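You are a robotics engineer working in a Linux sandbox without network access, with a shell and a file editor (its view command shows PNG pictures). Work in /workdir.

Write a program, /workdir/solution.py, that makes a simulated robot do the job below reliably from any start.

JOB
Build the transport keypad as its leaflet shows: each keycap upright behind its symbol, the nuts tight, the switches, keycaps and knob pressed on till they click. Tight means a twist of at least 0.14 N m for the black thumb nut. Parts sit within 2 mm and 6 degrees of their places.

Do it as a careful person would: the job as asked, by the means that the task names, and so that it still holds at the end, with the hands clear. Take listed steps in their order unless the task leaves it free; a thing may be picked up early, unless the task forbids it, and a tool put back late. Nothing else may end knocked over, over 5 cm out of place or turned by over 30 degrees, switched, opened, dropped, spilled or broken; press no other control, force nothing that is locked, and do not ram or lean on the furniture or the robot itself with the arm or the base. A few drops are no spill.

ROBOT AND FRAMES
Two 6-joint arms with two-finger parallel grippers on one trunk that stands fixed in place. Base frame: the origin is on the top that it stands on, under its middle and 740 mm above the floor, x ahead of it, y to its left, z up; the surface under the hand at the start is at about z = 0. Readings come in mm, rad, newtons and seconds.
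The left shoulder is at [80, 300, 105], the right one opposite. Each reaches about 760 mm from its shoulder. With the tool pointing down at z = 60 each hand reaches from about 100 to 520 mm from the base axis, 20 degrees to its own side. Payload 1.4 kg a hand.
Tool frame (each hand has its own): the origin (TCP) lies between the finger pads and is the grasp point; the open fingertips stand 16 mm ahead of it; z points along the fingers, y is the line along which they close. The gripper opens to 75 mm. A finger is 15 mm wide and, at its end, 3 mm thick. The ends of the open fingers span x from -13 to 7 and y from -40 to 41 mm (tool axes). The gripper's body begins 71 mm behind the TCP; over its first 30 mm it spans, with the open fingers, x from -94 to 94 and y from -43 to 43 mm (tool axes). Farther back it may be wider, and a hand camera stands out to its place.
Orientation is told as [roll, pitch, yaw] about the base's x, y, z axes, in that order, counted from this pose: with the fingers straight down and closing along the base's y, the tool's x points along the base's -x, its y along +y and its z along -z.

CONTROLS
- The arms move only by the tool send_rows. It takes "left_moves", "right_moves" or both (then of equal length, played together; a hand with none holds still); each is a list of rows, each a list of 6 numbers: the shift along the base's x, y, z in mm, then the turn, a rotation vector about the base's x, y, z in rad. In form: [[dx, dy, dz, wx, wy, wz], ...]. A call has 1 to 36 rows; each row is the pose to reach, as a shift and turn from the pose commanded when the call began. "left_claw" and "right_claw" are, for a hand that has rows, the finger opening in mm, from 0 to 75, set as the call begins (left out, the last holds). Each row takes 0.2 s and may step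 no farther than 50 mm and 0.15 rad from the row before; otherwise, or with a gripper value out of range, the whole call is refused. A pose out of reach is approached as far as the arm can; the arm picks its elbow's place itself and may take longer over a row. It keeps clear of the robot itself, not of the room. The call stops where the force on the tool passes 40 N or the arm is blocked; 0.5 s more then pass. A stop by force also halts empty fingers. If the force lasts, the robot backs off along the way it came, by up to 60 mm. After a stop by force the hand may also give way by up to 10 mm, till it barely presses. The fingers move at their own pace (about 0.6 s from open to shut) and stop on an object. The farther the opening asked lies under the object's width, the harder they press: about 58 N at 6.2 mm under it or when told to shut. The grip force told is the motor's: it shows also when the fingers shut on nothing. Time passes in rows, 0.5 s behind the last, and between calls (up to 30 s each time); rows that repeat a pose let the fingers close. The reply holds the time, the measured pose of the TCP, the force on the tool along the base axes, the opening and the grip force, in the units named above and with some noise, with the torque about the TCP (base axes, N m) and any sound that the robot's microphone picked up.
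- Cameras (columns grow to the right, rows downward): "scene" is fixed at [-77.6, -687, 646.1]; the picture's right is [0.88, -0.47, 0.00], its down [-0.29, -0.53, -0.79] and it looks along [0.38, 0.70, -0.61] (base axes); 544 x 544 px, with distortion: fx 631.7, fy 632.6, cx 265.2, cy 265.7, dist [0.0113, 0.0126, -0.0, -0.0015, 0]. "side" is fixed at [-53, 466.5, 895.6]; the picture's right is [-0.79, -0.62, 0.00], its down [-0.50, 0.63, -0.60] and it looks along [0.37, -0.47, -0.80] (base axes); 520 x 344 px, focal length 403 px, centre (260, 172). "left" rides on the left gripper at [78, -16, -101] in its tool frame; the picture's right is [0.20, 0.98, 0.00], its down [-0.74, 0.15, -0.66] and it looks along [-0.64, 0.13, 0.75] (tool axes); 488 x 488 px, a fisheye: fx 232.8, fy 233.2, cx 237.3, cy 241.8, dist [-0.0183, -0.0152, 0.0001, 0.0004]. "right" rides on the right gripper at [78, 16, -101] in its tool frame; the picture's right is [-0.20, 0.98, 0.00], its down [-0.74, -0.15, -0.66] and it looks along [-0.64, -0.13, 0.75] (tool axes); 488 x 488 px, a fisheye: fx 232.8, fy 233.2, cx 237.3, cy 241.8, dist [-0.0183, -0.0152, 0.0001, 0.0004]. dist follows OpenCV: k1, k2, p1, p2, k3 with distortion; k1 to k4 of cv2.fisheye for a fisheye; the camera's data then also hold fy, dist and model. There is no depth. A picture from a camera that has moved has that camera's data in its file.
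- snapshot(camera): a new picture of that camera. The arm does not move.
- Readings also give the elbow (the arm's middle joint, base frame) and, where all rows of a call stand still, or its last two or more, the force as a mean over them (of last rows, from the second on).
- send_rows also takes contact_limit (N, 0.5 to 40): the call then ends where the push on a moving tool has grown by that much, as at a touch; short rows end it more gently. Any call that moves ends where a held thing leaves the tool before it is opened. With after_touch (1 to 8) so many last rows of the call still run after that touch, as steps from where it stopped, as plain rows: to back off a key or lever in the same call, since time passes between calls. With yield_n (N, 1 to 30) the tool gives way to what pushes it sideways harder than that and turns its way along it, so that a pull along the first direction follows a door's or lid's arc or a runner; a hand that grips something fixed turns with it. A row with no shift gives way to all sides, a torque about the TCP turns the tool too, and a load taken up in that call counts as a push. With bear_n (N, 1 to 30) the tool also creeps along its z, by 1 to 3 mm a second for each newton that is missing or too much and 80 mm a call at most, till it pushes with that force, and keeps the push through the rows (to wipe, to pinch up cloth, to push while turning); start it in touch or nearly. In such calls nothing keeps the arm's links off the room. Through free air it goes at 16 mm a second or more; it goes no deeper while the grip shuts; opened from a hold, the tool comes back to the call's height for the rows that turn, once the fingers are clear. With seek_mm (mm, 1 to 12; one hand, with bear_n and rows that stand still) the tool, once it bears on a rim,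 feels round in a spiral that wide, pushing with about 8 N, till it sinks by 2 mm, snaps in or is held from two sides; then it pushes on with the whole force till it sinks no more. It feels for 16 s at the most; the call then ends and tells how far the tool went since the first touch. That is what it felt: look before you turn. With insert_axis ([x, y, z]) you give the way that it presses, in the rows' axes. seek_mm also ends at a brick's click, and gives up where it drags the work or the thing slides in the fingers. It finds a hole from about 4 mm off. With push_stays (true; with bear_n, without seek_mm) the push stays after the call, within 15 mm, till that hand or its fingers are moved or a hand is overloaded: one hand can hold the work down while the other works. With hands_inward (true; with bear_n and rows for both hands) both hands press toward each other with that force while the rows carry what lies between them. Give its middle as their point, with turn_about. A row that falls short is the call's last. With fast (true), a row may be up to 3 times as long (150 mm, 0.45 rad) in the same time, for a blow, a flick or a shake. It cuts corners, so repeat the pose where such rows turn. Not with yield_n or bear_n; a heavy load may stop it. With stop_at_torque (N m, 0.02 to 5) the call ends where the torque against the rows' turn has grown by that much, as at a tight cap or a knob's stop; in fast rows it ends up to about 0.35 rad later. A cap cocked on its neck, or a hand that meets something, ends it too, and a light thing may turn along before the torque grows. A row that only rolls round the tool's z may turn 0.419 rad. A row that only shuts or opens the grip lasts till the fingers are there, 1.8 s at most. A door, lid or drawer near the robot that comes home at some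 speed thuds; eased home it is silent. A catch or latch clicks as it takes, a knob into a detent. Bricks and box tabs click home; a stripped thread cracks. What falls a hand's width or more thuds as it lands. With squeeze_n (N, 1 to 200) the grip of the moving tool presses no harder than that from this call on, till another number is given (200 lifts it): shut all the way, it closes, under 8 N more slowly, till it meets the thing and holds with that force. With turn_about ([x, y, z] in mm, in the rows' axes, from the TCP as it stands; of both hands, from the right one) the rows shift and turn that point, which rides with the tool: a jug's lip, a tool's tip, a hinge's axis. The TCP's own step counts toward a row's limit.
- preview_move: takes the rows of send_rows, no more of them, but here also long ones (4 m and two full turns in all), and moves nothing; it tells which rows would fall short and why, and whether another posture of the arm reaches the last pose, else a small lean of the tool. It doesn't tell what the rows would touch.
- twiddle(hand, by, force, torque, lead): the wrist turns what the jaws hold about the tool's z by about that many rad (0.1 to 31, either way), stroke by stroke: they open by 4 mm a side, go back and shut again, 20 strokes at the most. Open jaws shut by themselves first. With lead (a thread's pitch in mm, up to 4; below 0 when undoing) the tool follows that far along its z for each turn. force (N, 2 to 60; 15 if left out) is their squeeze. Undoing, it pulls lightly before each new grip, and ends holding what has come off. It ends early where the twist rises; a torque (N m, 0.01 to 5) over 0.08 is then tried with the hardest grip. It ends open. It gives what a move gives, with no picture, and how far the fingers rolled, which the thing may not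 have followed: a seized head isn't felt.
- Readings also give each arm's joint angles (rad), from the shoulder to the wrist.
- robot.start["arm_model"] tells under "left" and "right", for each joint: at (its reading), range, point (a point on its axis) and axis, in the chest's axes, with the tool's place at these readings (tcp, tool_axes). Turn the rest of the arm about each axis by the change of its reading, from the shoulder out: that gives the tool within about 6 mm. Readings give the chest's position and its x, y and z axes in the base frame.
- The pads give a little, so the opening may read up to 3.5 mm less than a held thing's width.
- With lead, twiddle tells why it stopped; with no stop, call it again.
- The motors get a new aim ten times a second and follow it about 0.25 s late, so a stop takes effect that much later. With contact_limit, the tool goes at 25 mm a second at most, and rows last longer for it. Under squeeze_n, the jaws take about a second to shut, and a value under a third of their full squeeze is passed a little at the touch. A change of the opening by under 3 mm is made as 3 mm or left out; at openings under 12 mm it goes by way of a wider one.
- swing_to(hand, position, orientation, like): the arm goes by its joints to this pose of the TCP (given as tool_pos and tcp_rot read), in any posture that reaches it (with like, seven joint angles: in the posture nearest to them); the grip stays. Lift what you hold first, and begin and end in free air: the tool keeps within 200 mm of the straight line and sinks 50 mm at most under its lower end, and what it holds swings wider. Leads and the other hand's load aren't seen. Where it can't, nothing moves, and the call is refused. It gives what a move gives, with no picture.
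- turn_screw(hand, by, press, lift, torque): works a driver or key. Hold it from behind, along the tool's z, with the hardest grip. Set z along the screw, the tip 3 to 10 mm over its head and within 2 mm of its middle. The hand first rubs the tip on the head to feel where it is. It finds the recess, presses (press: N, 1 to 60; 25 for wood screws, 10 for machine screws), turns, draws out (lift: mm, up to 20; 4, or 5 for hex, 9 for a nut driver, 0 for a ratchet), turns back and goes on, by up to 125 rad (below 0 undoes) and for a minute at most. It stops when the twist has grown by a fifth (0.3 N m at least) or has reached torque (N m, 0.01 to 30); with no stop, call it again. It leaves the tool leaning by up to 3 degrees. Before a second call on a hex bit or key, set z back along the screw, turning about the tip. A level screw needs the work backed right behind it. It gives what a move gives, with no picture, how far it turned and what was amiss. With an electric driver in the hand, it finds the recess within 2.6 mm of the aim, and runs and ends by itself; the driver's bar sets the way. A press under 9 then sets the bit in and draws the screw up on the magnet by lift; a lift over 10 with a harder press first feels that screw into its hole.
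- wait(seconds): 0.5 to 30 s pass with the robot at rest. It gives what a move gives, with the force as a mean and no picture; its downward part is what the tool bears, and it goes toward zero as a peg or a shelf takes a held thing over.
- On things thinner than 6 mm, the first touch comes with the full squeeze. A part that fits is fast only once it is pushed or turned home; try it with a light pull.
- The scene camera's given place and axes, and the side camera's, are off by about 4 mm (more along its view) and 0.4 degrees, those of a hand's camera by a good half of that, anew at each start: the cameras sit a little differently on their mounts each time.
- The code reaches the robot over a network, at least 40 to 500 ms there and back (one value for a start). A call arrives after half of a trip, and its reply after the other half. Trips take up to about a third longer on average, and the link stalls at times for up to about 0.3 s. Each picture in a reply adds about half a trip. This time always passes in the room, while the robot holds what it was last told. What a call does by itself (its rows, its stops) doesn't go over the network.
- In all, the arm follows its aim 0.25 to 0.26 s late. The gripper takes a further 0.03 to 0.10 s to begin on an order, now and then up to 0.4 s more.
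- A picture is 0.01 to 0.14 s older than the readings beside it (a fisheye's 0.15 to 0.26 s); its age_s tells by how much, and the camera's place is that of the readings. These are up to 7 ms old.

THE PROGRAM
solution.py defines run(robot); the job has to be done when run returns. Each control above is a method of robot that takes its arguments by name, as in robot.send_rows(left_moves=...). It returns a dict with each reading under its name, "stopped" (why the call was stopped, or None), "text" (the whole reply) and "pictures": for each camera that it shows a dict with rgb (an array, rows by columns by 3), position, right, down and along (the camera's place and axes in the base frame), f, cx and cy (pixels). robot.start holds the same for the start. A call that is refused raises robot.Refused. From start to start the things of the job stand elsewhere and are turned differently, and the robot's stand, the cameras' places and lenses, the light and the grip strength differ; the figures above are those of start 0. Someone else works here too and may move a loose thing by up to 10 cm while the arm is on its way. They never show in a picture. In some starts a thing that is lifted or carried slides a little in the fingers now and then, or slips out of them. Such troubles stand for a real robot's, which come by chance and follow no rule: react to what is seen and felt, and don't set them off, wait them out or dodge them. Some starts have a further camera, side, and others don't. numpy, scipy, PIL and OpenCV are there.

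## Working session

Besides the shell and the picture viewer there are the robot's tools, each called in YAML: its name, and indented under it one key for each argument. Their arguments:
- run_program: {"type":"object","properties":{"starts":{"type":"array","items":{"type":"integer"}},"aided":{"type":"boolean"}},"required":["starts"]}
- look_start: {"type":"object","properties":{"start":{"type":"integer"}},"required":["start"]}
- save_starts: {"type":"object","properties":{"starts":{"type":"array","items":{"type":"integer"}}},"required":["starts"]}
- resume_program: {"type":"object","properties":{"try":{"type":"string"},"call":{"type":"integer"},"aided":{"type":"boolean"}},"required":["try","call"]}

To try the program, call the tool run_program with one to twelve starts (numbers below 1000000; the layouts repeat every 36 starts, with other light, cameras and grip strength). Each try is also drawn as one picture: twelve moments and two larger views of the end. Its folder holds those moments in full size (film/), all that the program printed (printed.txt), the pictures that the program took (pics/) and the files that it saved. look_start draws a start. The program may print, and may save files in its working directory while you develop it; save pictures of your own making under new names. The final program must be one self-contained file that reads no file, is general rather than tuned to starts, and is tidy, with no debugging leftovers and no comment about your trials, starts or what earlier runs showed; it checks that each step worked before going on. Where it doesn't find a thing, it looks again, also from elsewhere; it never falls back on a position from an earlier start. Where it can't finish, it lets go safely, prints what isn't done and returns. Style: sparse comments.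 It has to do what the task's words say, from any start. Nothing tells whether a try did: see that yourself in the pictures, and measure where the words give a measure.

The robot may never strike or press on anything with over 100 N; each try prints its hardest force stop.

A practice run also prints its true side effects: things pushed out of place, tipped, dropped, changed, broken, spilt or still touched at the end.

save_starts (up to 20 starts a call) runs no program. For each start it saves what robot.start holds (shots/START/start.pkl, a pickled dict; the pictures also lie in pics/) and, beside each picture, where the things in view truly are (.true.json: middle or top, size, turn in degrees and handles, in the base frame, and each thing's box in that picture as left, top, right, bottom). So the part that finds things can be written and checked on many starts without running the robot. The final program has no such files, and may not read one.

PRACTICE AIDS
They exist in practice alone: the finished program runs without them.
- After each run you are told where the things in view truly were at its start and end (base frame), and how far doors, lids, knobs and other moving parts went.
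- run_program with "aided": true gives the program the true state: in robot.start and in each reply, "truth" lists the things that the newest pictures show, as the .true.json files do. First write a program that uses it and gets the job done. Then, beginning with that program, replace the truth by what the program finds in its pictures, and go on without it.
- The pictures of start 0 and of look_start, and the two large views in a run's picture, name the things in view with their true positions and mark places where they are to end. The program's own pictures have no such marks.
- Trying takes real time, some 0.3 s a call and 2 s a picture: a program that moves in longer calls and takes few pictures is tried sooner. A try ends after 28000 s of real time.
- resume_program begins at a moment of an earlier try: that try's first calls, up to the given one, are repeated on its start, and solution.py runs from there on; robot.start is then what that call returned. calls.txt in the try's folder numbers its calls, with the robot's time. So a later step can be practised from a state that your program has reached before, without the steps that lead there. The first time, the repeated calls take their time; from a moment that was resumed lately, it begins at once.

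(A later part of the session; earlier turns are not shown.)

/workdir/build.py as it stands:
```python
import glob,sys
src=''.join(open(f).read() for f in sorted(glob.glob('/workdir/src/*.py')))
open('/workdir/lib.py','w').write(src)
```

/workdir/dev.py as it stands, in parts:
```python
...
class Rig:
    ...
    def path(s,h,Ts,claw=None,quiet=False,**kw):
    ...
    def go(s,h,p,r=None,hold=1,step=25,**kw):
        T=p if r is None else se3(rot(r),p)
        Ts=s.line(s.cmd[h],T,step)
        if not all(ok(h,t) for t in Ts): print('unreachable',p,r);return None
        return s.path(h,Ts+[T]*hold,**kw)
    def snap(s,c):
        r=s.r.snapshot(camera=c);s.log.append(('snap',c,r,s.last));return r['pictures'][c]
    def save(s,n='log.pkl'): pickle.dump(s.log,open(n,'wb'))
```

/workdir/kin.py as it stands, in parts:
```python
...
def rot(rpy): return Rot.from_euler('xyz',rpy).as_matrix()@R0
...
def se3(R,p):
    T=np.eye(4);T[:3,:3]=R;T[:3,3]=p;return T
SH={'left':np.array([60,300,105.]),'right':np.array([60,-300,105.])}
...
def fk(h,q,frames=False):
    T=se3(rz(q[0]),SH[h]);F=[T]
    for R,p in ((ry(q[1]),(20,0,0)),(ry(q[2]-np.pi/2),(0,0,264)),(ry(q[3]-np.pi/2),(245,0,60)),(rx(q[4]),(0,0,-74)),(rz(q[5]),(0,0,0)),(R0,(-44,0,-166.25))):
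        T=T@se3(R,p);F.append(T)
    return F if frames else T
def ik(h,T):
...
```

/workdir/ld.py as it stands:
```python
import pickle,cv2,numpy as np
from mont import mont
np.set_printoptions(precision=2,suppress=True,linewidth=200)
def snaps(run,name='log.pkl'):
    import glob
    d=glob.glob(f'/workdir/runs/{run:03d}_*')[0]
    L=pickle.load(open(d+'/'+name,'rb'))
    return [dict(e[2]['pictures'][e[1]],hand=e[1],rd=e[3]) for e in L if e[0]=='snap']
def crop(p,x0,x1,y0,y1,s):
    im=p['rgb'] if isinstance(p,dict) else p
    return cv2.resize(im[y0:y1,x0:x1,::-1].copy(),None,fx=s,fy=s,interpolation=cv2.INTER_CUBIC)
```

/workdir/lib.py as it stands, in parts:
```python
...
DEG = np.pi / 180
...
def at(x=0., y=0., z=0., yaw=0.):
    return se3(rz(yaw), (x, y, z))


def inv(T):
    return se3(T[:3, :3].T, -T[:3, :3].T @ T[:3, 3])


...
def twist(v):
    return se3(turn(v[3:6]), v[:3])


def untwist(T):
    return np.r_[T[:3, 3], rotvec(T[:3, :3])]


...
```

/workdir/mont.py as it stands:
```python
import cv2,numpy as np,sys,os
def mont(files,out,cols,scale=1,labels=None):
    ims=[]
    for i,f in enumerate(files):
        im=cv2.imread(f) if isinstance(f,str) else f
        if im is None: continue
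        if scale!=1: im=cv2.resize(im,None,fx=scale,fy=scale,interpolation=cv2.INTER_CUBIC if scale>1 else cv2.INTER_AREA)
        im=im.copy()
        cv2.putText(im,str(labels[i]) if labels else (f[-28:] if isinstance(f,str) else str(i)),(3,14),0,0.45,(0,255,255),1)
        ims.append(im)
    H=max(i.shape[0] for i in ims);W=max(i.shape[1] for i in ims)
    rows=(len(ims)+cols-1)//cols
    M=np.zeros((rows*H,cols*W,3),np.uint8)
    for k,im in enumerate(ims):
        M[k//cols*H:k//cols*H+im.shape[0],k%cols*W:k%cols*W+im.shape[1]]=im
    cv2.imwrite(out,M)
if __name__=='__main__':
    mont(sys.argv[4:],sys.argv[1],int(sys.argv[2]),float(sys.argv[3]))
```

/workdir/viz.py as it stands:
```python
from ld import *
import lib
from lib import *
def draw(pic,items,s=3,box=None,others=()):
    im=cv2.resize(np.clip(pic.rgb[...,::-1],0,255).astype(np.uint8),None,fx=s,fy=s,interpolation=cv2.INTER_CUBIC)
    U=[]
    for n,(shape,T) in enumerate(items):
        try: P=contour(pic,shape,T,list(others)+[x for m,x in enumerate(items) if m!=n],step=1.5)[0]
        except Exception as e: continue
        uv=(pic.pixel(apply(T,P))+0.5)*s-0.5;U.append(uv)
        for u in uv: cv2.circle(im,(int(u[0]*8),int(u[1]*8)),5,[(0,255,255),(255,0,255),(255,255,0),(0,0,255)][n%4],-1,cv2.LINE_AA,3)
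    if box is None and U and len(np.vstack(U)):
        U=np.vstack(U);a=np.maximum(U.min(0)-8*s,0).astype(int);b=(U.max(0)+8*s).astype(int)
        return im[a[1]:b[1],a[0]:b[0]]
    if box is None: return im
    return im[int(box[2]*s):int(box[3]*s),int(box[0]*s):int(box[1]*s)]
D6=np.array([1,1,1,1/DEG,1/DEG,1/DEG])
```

View /workdir/v/a.png

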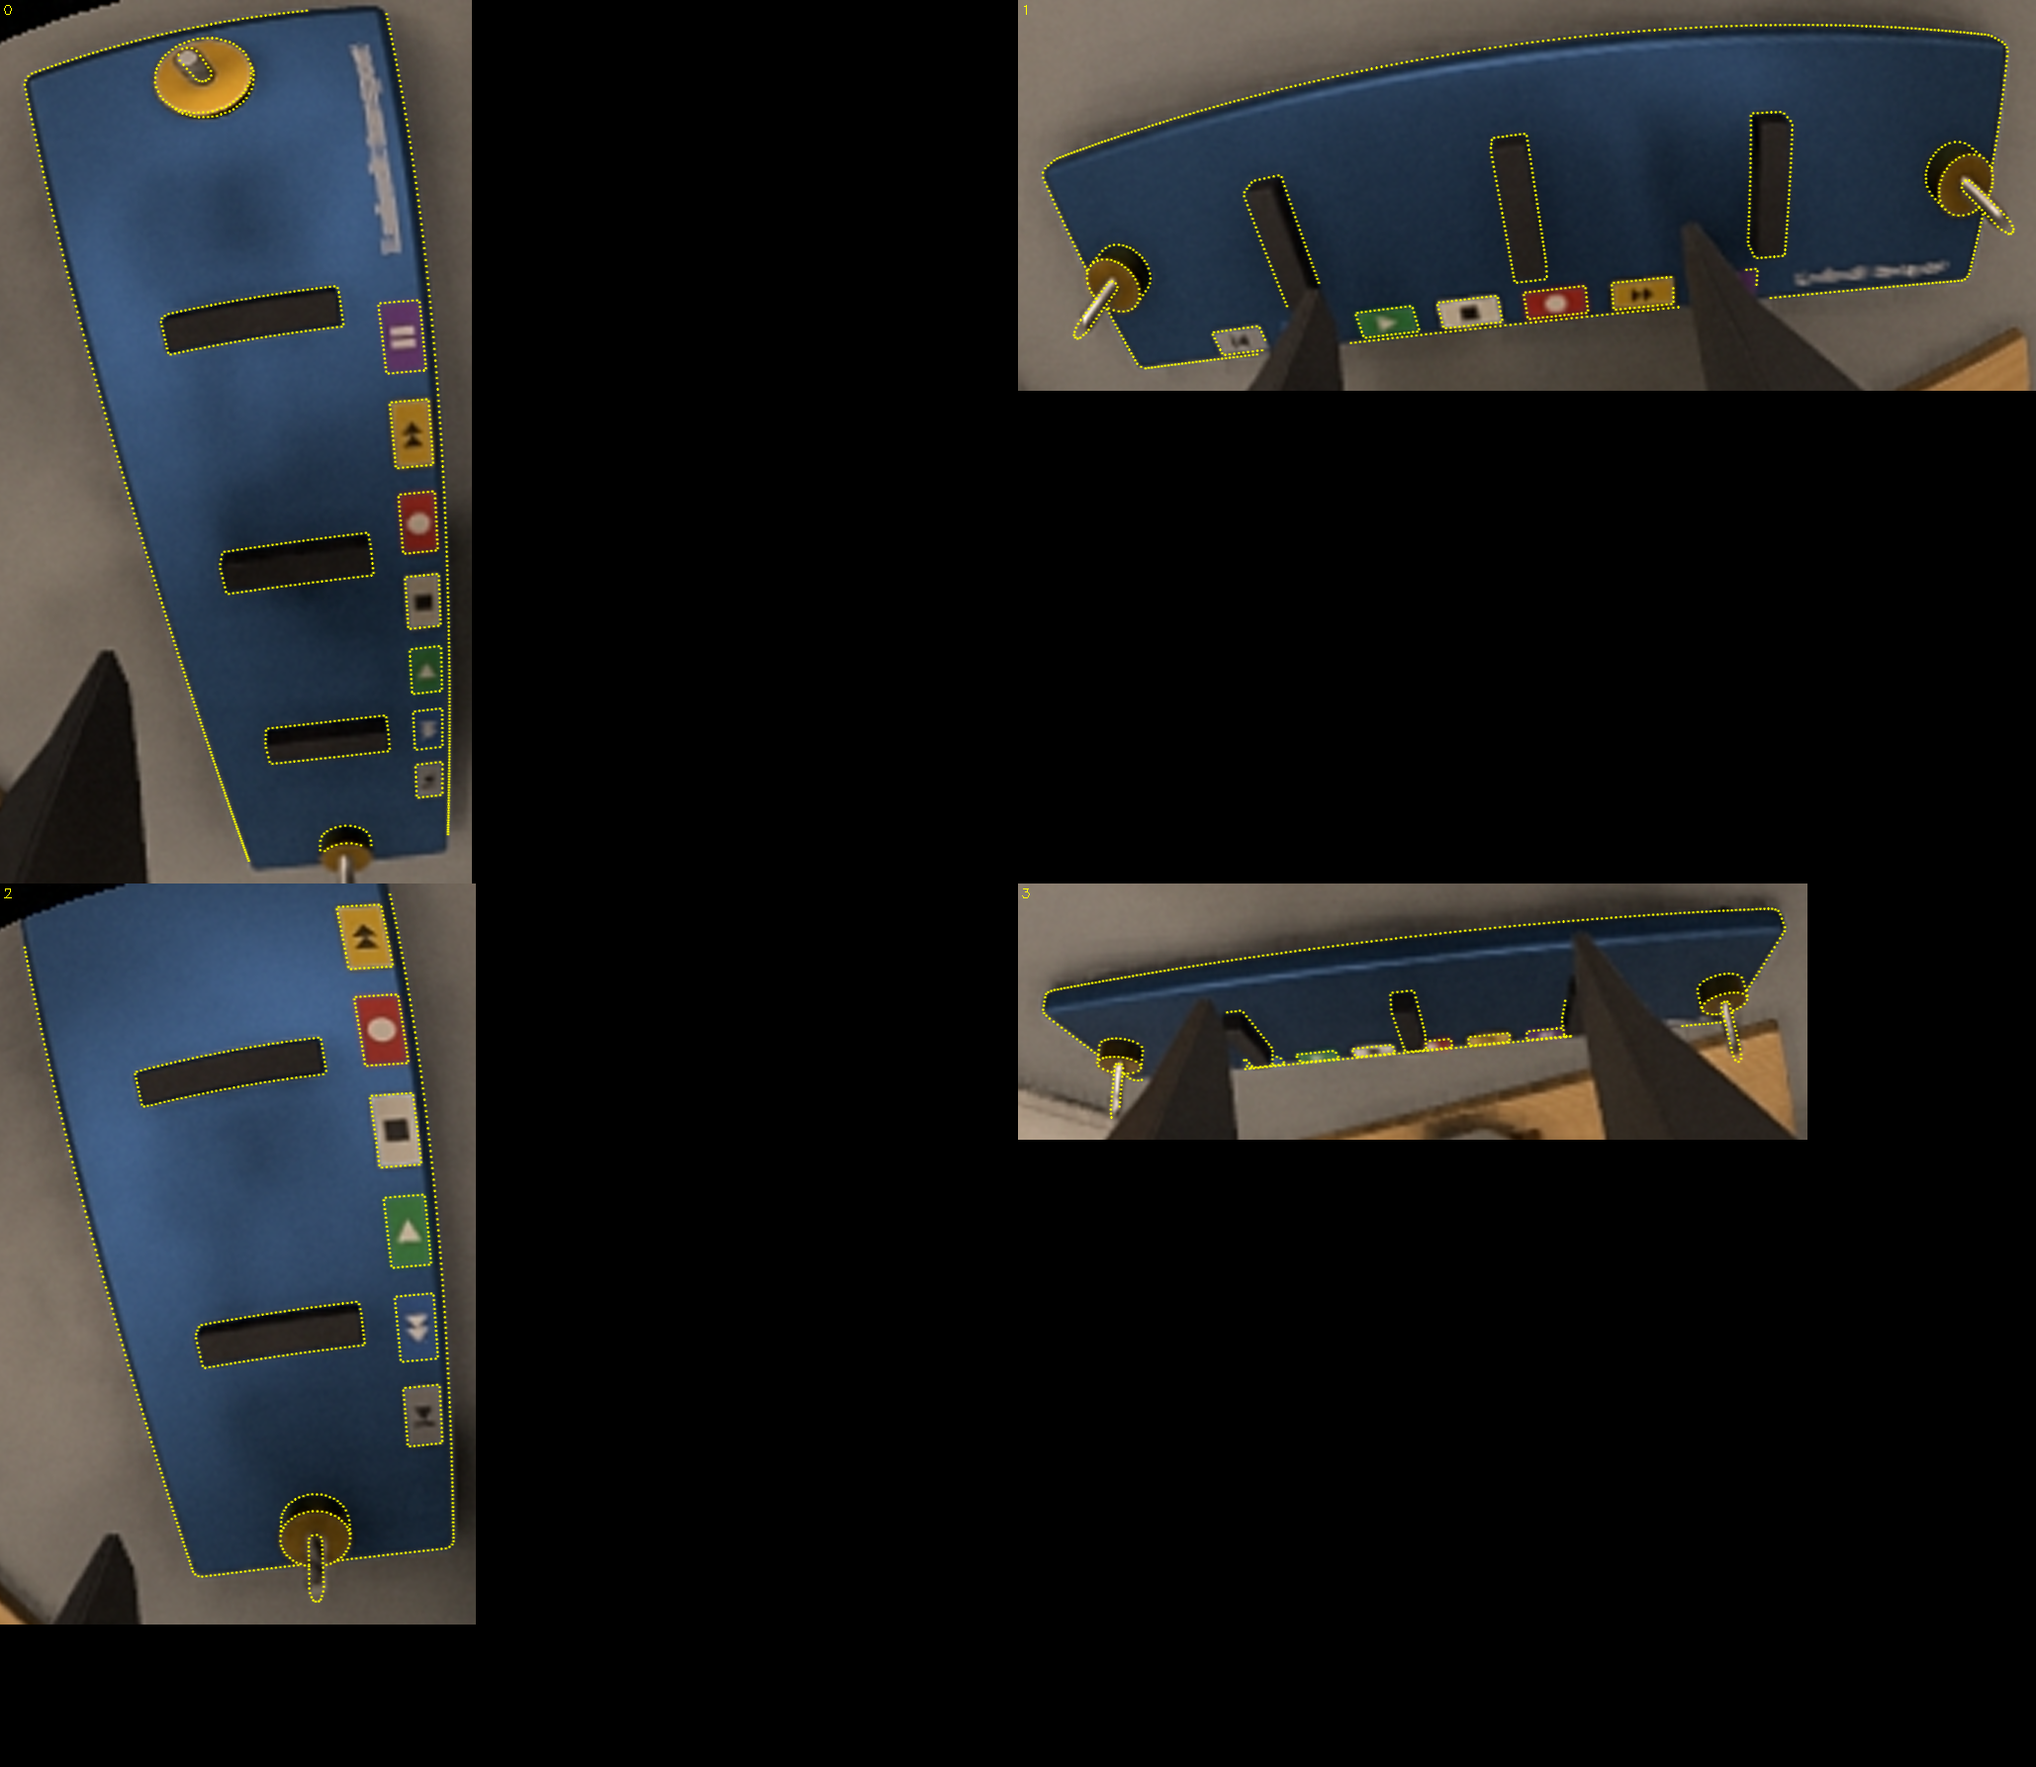

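```bash
cd /workdir; sed -i 's/^par=dict.*/par=dict(h=10,r=1.6,W=74.4,rw=8,rl=36,r1=-60.4,r2=0,r3=60.4,ry=0,rh=17,s1=-115.8,s2=115.8,sy=0,bd=18,bh=17.5,sd=4,lw=16.2,ld=8.7,l0=-87.6,lp=23.15,ly=-30.4)/; s/iters=6/iters=10/' t3.py; python3 t3.py | head -11 | tail -3
cat > t4.py <<'E'
from viz import *
import kin
from scipy.optimize import least_squares
par,V=pickle.load(open('t3.pkl','rb'))
h='right'
Q=[kin.ik(h,se3(kin.rot(v[2][h+'_tcp_rot']),v[2][h+'_tool_pos'])) for v in V]
G=V[0][1]
def res(x,mode,raw=False):
    B=at(x[0],x[1],0,x[2]);out=[]
    for (T,_,rd,info),q in zip(V,Q):
        dq=x[4:10].copy()
        F=kin.fk(h,q,True)
        if mode>=1:
            # gravity: lever of hand about pitch joints
            hand=(F[6][:3,3]+F[5][:3,3])/2
            for j,k in((1,16),(2,17),(3,18)):
                dq[j]+=x[k]*np.cross(hand-F[j][:3,3],[0,0,-1])@F[j][:3,1]/300
        W=kin.fk(h,q+dq)@twist(x[10:16])
        Tm=T.copy();Tm[:3,3]*=x[3]
        e=untwist(inv(W)@B@inv(Tm)@G)
        out.append(e*D6 if raw else e/[.3,.3,.3,.002,.002,.002])
    if raw: return np.array(out)
    return np.r_[np.ravel(out),x[4:10]/0.03,x[10:13]/1.,x[13:16]/0.005,x[16:19]/0.02]
for mode in(0,1):
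    x0=np.zeros(19);x0[:4]=314,-1,np.radians(154),1
    r=least_squares(res,x0,args=(mode,),x_scale='jac');x=r.x
    print('base',x[:2],x[2]/DEG,'scale %.4f'%x[3],'dq',x[4:10]/DEG,'mount',x[10:16]*D6,'sag',x[16:]/DEG)
    E=res(x,mode,True);print(E.std(0))
print(np.c_[E,np.array(Q)])
E
python3 t4.py
```

```text
8 score 0.907 step 0.01
9 score 0.907 step 0.01
h=10.11(0.13), r=1.62(0.06), W=74.43(0.04), rw=7.93(0.03), rl=35.83(0.06), r1=-60.60(0.07), r2=-0.19(0.06), r3=60.22(0.05), ry=-0.00(0.04), rh=17.13(0.13), s1=-115.64(0.07), s2=115.44(0.05), sy=0.13(0.04), bd=18.07(0.04), bh=17.81(0.12), sd=4.44(0.11), lw=16.25(0.04), ld=8.71(0.03), l0=-87.66(0.08), lp=23.14(0.01), ly=-30.35(0.03)
base [317.82  -4.54] 153.8253635058817 scale 1.0009 dq [ 0.    0.15  0.98 -1.23 -1.65  2.45] mount [ 0.6   0.4  -0.41 -0.07 -0.16 -0.09] sag [0. 0. 0.]
[0.53 0.79 1.22 0.27 0.22 0.15]
base [316.93  -5.58] 153.91028656782137 scale 0.9983 dq [ 0.    0.25  3.83 -1.3  -1.66  2.53] mount [ 0.4   0.41 -0.1  -0.08 -0.19 -0.1 ] sag [-0.32 -2.94  2.49]
[0.57 0.73 1.1  0.26 0.21 0.16]
[[-0.48 -0.54 -1.95 -0.11  0.    0.05  0.68  0.52  1.19  1.44  0.01 -0.38]
 [-1.22 -0.39  1.58  0.43 -0.32  0.16  0.98  0.45  1.51  1.18  0.   -1.43]
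 [ 0.48  0.49  0.69  0.27 -0.28 -0.06  0.87  0.48  1.46  1.19  0.   -1.32]
 [ 0.27  0.24 -0.66 -0.17 -0.08 -0.15  0.76  0.54  1.37  1.23 -0.   -1.21]
 [ 0.21  0.44 -0.82 -0.18 -0.03 -0.15  0.66  0.61  1.25  1.27 -0.   -1.11]
 [ 0.09  0.04 -1.24 -0.48  0.01 -0.17  0.57  0.72  1.09  1.33 -0.   -1.02]
 [ 0.12  0.   -0.82 -0.49  0.4  -0.05  0.49  0.87  0.82  1.45 -0.   -0.94]
 [ 0.49 -0.89  0.3  -0.18 -0.45  0.07  0.71  0.81  0.93  1.41 -0.    0.4 ]
 [ 0.38 -1.1   0.2  -0.09 -0.03  0.1   0.8   0.73  1.08  1.35  0.    0.32]
 [ 0.27 -0.83  0.31  0.05  0.1   0.17  0.89  0.68  1.16  1.31  0.    0.23]
 [ 0.16 -0.55  1.23  0.24  0.23  0.24  0.98  0.65  1.21  1.29  0.    0.13]
 [ 0.33 -0.37  1.87  0.37  0.23  0.21  1.08  0.63  1.25  1.28  0.    0.04]
 [ 0.25 -0.55  2.36  0.49  0.3   0.26  1.18  0.62  1.25  1.28  0.   -0.06]
 [-0.12  1.77 -0.06  0.12 -0.12 -0.02  0.89  0.58  1.16  1.42  0.    0.22]
 [-1.5   0.73 -1.91 -0.1   0.1  -0.18  0.75  0.33  1.55  1.28 -0.    0.37]
 [-0.82  0.11 -0.39 -0.13 -0.11 -0.27  0.52 -0.01  2.08  0.66  0.26  0.54]
 [ 0.71 -0.31  0.07  0.13  0.16 -0.19  0.76 -0.18  2.24  0.61  0.17  0.32]
 [ 0.27  0.59  0.3  -0.14 -0.17  0.16  0.97  0.43  1.44  1.27  0.    1.22]
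 [-0.58  1.33 -0.25  0.14  0.03 -0.08  0.9   0.55  1.25  1.34  0.    0.3 ]
 [ 0.41  0.54 -0.71  0.02 -0.14 -0.15  0.8   0.53  1.29  1.33 -0.   -0.6 ]
 [ 0.31 -0.72 -0.12 -0.22  0.15  0.05  0.74  0.35  1.56  1.24  0.   -1.74]]
```

```bash
cd /workdir; cat > t4.py <<'E'
from viz import *
import kin
from scipy.optimize import least_squares
par,V=pickle.load(open('t3.pkl','rb'))
h='right'
Q=[kin.ik(h,se3(kin.rot(v[2][h+'_tcp_rot']),v[2][h+'_tool_pos'])) for v in V]
G=V[0][1]
def res(x,mode,raw=False):
    B=at(x[0],x[1],0,x[2]);out=[];prev=None
    for (T,_,rd,info),q in zip(V,Q):
        dq=x[4:10].copy()
        F=kin.fk(h,q,True)
        if mode>=1:
            hand=(F[6][:3,3]+F[5][:3,3])/2
            for j,k in((1,16),(2,17),(3,18)):
                dq[j]+=x[k]*np.cross(hand-F[j][:3,3],[0,0,-1])@F[j][:3,1]/300
        if mode>=2 and prev is not None: dq+=x[22:28]*np.tanh((q-prev)/0.02)
        prev=q
        S=at(*kin.SH[h])
        W=S@twist(np.r_[0,0,x[19:22],0])@inv(S)@kin.fk(h,q+dq)@twist(x[10:16])
        Tm=T.copy();Tm[:3,3]*=x[3]
        e=untwist(inv(W)@B@inv(Tm)@G)
        out.append(e*D6 if raw else e/[.3,.3,.3,.002,.002,.002])
    if raw: return np.array(out)
    return np.r_[np.ravel(out),x[4:10]/0.03,x[10:13]/1.,x[13:16]/0.005,x[16:19]/0.02,x[19]/3,x[20:]/0.02]
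for mode in(0,1,2):
    x0=np.zeros(28);x0[:4]=314,-1,np.radians(154),1
    r=least_squares(res,x0,args=(mode,),x_scale='jac');x=r.x
    print('base',x[:2],x[2]/DEG,'scale %.4f'%x[3],'dq',x[4:10]/DEG,'mount',x[10:16]*D6,'sag',x[16:19]/DEG,'foot',x[19],x[20:22]/DEG,'lash',x[22:]/DEG)
    E=res(x,mode,True);print(E.std(0))
print(np.c_[E,np.array(Q)])
E
python3 t4.py
```

```text
base [316.36  -3.41] 154.10567253576096 scale 0.9991 dq [ 0.    1.77  1.03 -1.29 -0.75  2.71] mount [ 0.51  0.34 -0.45 -0.1  -0.28 -0.1 ] sag [-0. -0.  0.] foot 0.09228214779318811 [ 0.45 -1.74] lash [0. 0. 0. 0. 0. 0.]
[0.46 0.61 0.33 0.1  0.19 0.14]
base [316.25  -3.2 ] 154.05172292720047 scale 0.9995 dq [-0.    1.37  0.42 -0.81 -0.68  2.66] mount [ 0.6   0.34  0.6  -0.09 -0.26 -0.1 ] sag [0.23 0.23 1.11] foot -0.8510905877489767 [ 0.34 -1.73] lash [0. 0. 0. 0. 0. 0.]
[0.43 0.6  0.29 0.12 0.18 0.14]
base [317.35  -2.32] 153.94680955057743 scale 0.9970 dq [-0.    1.76 -0.31 -0.65 -0.8   2.55] mount [-0.22  0.36  0.39 -0.08 -0.25 -0.09] sag [0.05 0.61 0.42] foot -1.7994877859710157 [ 0.38 -1.61] lash [-0.14 -0.03  0.01  0.01 -0.06  0.01]
[0.2  0.22 0.22 0.13 0.16 0.06]
[[-0.33 -0.63 -0.44  0.09  0.16  0.01  0.68  0.52  1.19  1.44  0.01 -0.38]
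 [-0.06 -0.01  0.17  0.16 -0.06 -0.03  0.98  0.45  1.51  1.18  0.   -1.43]
 [ 0.02  0.38  0.47  0.19 -0.12  0.06  0.87  0.48  1.46  1.19  0.   -1.32]
 [ 0.07  0.01 -0.21 -0.11 -0.03 -0.03  0.76  0.54  1.37  1.23 -0.   -1.21]
 [ 0.2   0.21  0.   -0.01 -0.08 -0.04  0.66  0.61  1.25  1.27 -0.   -1.11]
 [ 0.18 -0.1  -0.19 -0.19 -0.12 -0.06  0.57  0.72  1.09  1.33 -0.   -1.02]
 [ 0.07  0.09  0.29 -0.07  0.22  0.07  0.49  0.87  0.82  1.45 -0.   -0.94]
 [-0.37  0.24  0.21 -0.1  -0.33 -0.11  0.71  0.81  0.93  1.41 -0.    0.4 ]
 [-0.15 -0.   -0.   -0.09 -0.   -0.1   0.8   0.73  1.08  1.35  0.    0.32]
 [-0.08  0.13 -0.23 -0.05  0.03 -0.03  0.89  0.68  1.16  1.31  0.    0.23]
 [-0.07  0.21  0.22  0.02  0.07  0.03  0.98  0.65  1.21  1.29  0.    0.13]
 [ 0.1   0.17  0.21  0.02 -0.03  0.01  1.08  0.63  1.25  1.28  0.    0.04]
 [-0.03 -0.21 -0.06  0.01 -0.03  0.06  1.18  0.62  1.25  1.28  0.   -0.06]
 [ 0.28  0.08  0.01 -0.   -0.14  0.08  0.89  0.58  1.16  1.42  0.    0.22]
 [-0.32 -0.   -0.24 -0.1   0.3  -0.08  0.75  0.33  1.55  1.28 -0.    0.37]
 [-0.15 -0.03 -0.2   0.23  0.17  0.04  0.52 -0.01  2.08  0.66  0.26  0.54]
 [ 0.08 -0.02  0.1   0.27  0.16 -0.    0.76 -0.18  2.24  0.61  0.17  0.32]
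 [ 0.47  0.11 -0.07 -0.05 -0.33 -0.01  0.97  0.43  1.44  1.27  0.    1.22]
 [ 0.07 -0.02  0.08  0.    0.03  0.03  0.9   0.55  1.25  1.34  0.    0.3 ]
 [ 0.1  -0.23 -0.23  0.01 -0.06 -0.06  0.8   0.53  1.29  1.33 -0.   -0.6 ]
 [-0.12 -0.33  0.16 -0.25  0.16  0.14  0.74  0.35  1.56  1.24  0.   -1.74]]
```

```bash
cd /workdir
python3 - <<'E'
from viz import *
import kin
for h in('left','right'):
  o=[]
  for s in range(36):
    d=pickle.load(open(f'shots/{s}/start.pkl','rb'));im=d['pictures'][h]['rgb'].astype(np.float32).mean(2)[40:330,80:400]
    g=lambda x:np.percentile(np.hypot(cv2.Sobel(x,-1,1,0),cv2.Sobel(x,-1,0,1)),99)
    o.append('%d:%.2f'%(s,g(im)/g(cv2.GaussianBlur(im,(0,0),1.5))))
  print(h,' '.join(o))
E
python3 mont.py v/a.png 6 0.65 shots/{0..35}/pics/000_left.png
```

```text
left 0:1.51 1:1.77 2:1.58 3:1.83 4:1.62 5:1.74 6:1.69 7:1.57 8:1.65 9:1.48 10:1.70 11:1.68 12:1.54 13:1.73 14:1.86 15:1.56 16:1.81 17:1.75 18:1.76 19:1.60 20:1.60 21:1.60 22:1.81 23:1.55 24:1.73 25:1.57 26:1.56 27:1.55 28:1.77 29:1.60 30:1.64 31:1.68 32:1.65 33:1.72 34:1.94 35:1.82
right 0:1.89 1:1.55 2:1.64 3:1.84 4:1.72 5:1.61 6:1.94 7:1.75 8:1.61 9:1.89 10:1.82 11:1.82 12:1.47 13:1.69 14:1.80 15:1.50 16:1.77 17:1.56 18:1.77 19:1.98 20:1.56 21:1.65 22:1.59 23:1.54 24:1.89 25:1.65 26:1.88 27:2.04 28:1.60 29:1.75 30:1.64 31:1.75 32:1.89 33:1.78 34:1.79 35:1.74
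```

View /workdir/v/a.png

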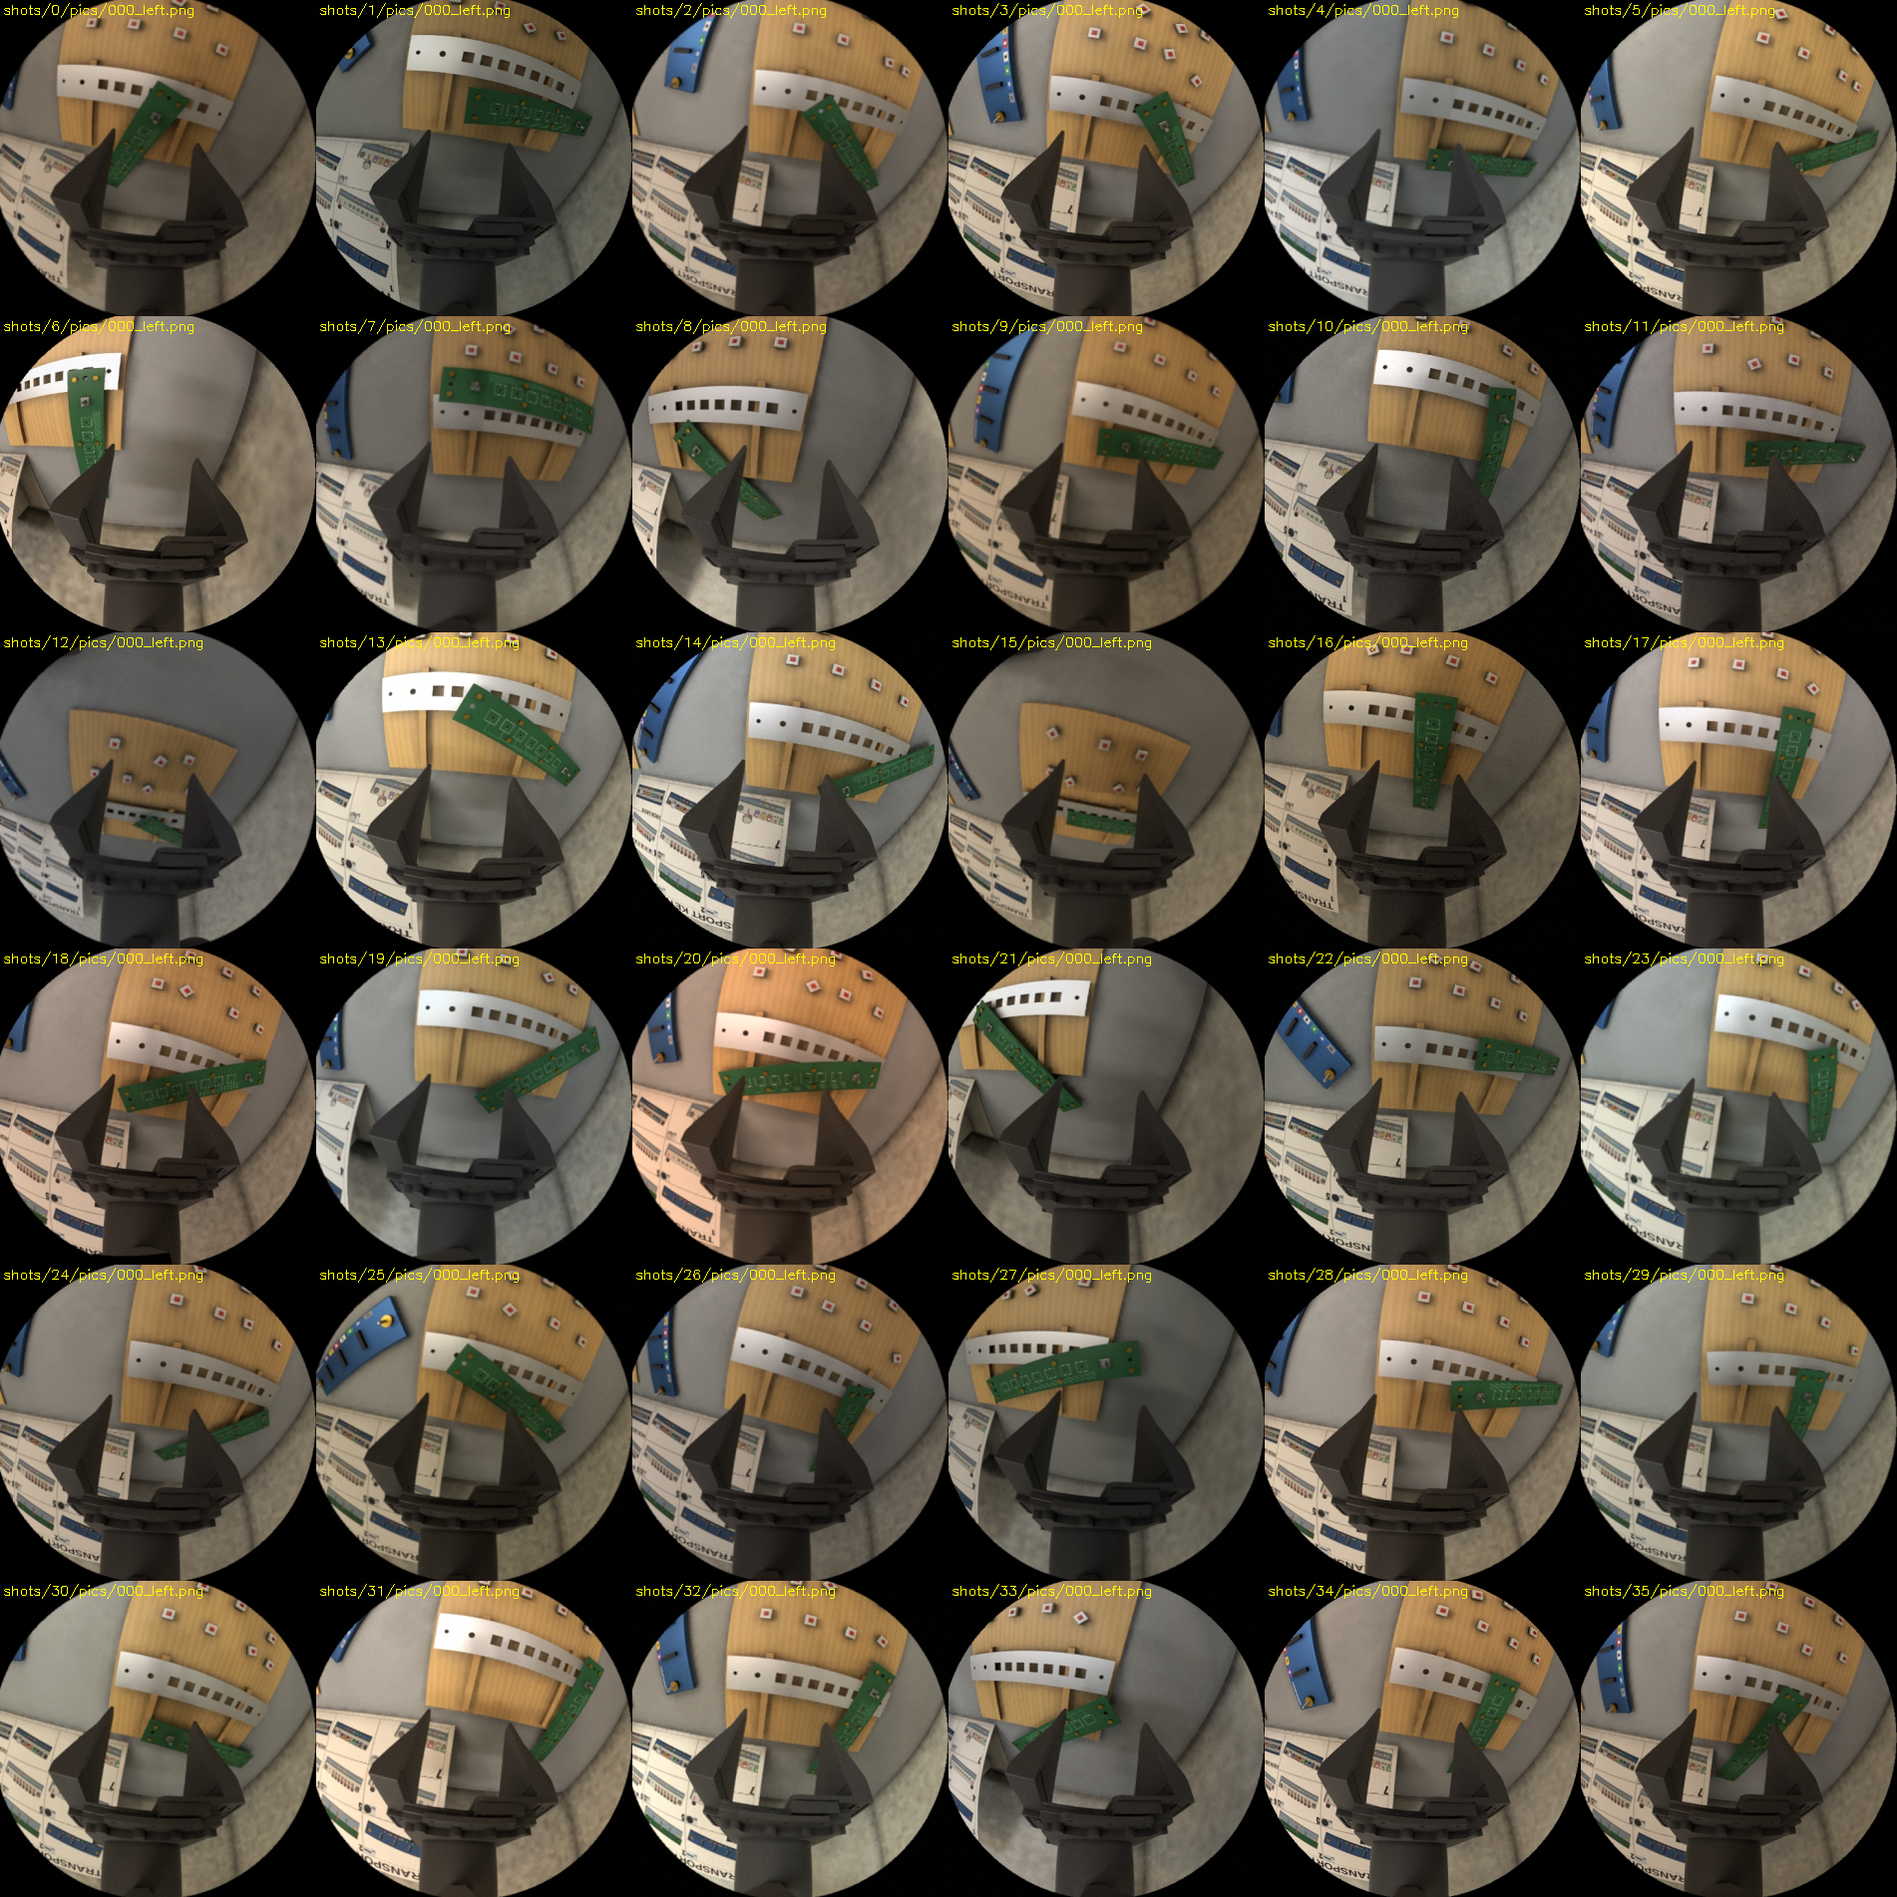

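```bash
cd /workdir; cat > solution.py <<'E'
import sys; sys.path.insert(0,'/workdir')
from dev import *
import io,contextlib
def run(robot):
  with contextlib.redirect_stdout(open('out.txt','w')):
    g=Rig(robot)
    h='left'
    def V(p,r,**k):
        if g.go(h,p,r,hold=2,**k): g.snap(h)
    for p,r in [([420,400,80],[0,0,0]),([420,330,70],[0,0,0]),([400,280,60],[0,0,0]),([370,370,60],[0,0,0]),([400,440,75],[0,0,0.3]),([430,480,75],[0,0,0.6]),([400,470,70],[0,0,1.5]),([375,400,65],[0,0,1.5]),([370,330,55],[0,0,1.5]),([440,420,70],[0,0,1.8]),([400,520,70],[0,0,2.1]),([400,480,70],[0,0,-0.9]),([420,400,70],[0,0,-1.2]),([370,300,60],[0,0,-1.5]),([330,380,70],[0,-0.4,0]),
       ([310,380,45],[0,0,0]),([340,330,50],[0,0,0]),([280,330,45],[0,0,0]),([290,330,45],[0,-0.5,0]),([290,340,45],[0,0,1.]),([280,360,130],[0,0,0])]:
        V(p,r)
    for w in (50,30,15,0,75):
        V([200,330,60],[0,0,0],claw=w);g.go(h,[200,330,60],[0,0,0],hold=3);g.snap(h)
    V([280,200,130],[0,0,0])
    for p,r in [([330,80,120],[0,0,-0.6]),([300,80,65],[0,0,-0.6]),([370,40,65],[0,0,-0.6]),([370,40,65],[0,0,-2.1]),([300,60,80],[0,0,-2.1]),([340,60,100],[0,0,0.9]),([340,100,100],[0,-0.4,-1.2]),([340,100,100],[0.3,0,-1.2]),([260,100,140],[0,0,-0.6])]:
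        V(p,r)
    g.save()
E
```

```text
(no output)
```

run_program:
  starts: [14]

```text
start 14: the program ran to its end; ended at 98 s after 82 calls; force stops 0; side effects: none; picture: runs/006_start14/film.png
truly, at the start (base frame, mm): keypad base middle [346.0, 51.0, 20.0], turned -35.0 degrees; circuit board middle [413.0, 473.0, 29.0], turned -54.0 degrees; switch plate middle [374.0, 368.0, 19.0], turned -89.0 degrees; black thumb nut middle [421.0, -133.0, 15.0], turned -180.0 degrees; black thumb nut middle [421.0, -193.0, 15.0], turned -180.0 degrees; key switch middle [285.0, 450.0, 16.0], turned -89.0 degrees; key switch middle [286.0, 394.0, 16.0], turned -89.0 degrees; key switch middle [286.0, 338.0, 16.0], turned -89.0 degrees; key switch middle [287.0, 282.0, 16.0], turned -89.0 degrees; key switch middle [210.0, 433.0, 16.0], turned 157.0 degrees; key switch middle [222.0, 379.0, 16.0], turned 18.0 degrees; key switch middle [227.0, 309.0, 16.0], turned -89.0 degrees; grey keycap middle [256.0, -167.0, 13.0], turned -90.0 degrees; blue keycap middle [325.0, -177.0, 13.0], turned 101.0 degrees; green keycap middle [270.0, -280.0, 13.0], turned 51.0 degrees; white keycap middle [326.0, -307.0, 13.0], turned -90.0 degrees
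truly, at the end (base frame, mm): keypad base middle [346.0, 51.0, 20.0], turned -35.0 degrees; circuit board middle [413.0, 473.0, 29.0], turned -54.0 degrees; switch plate middle [374.0, 368.0, 19.0], turned -89.0 degrees; black thumb nut middle [421.0, -133.0, 15.0], turned -180.0 degrees; black thumb nut middle [421.0, -193.0, 15.0], turned -180.0 degrees; key switch middle [285.0, 450.0, 16.0], turned -89.0 degrees; key switch middle [286.0, 394.0, 16.0], turned -89.0 degrees; key switch middle [286.0, 338.0, 16.0], turned -89.0 degrees; key switch middle [287.0, 282.0, 16.0], turned -89.0 degrees; key switch middle [210.0, 433.0, 16.0], turned 157.0 degrees; key switch middle [222.0, 379.0, 16.0], turned 18.0 degrees; key switch middle [227.0, 309.0, 16.0], turned -89.0 degrees; grey keycap middle [256.0, -167.0, 13.0], turned -90.0 degrees; blue keycap middle [325.0, -177.0, 13.0], turned 101.0 degrees; green keycap middle [270.0, -280.0, 13.0], turned 51.0 degrees; white keycap middle [326.0, -307.0, 13.0], turned -90.0 degrees
```

```bash
cd /workdir; grep -c . runs/006*/out.txt; grep unreach runs/006*/out.txt; python3 - <<'E'
from ld import *
S=snaps(6)
print(len(S))
mont([crop(s,0,488,0,330,1) for s in S[:20]],'v/a.png',4)
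E
```

```text
41
41
```

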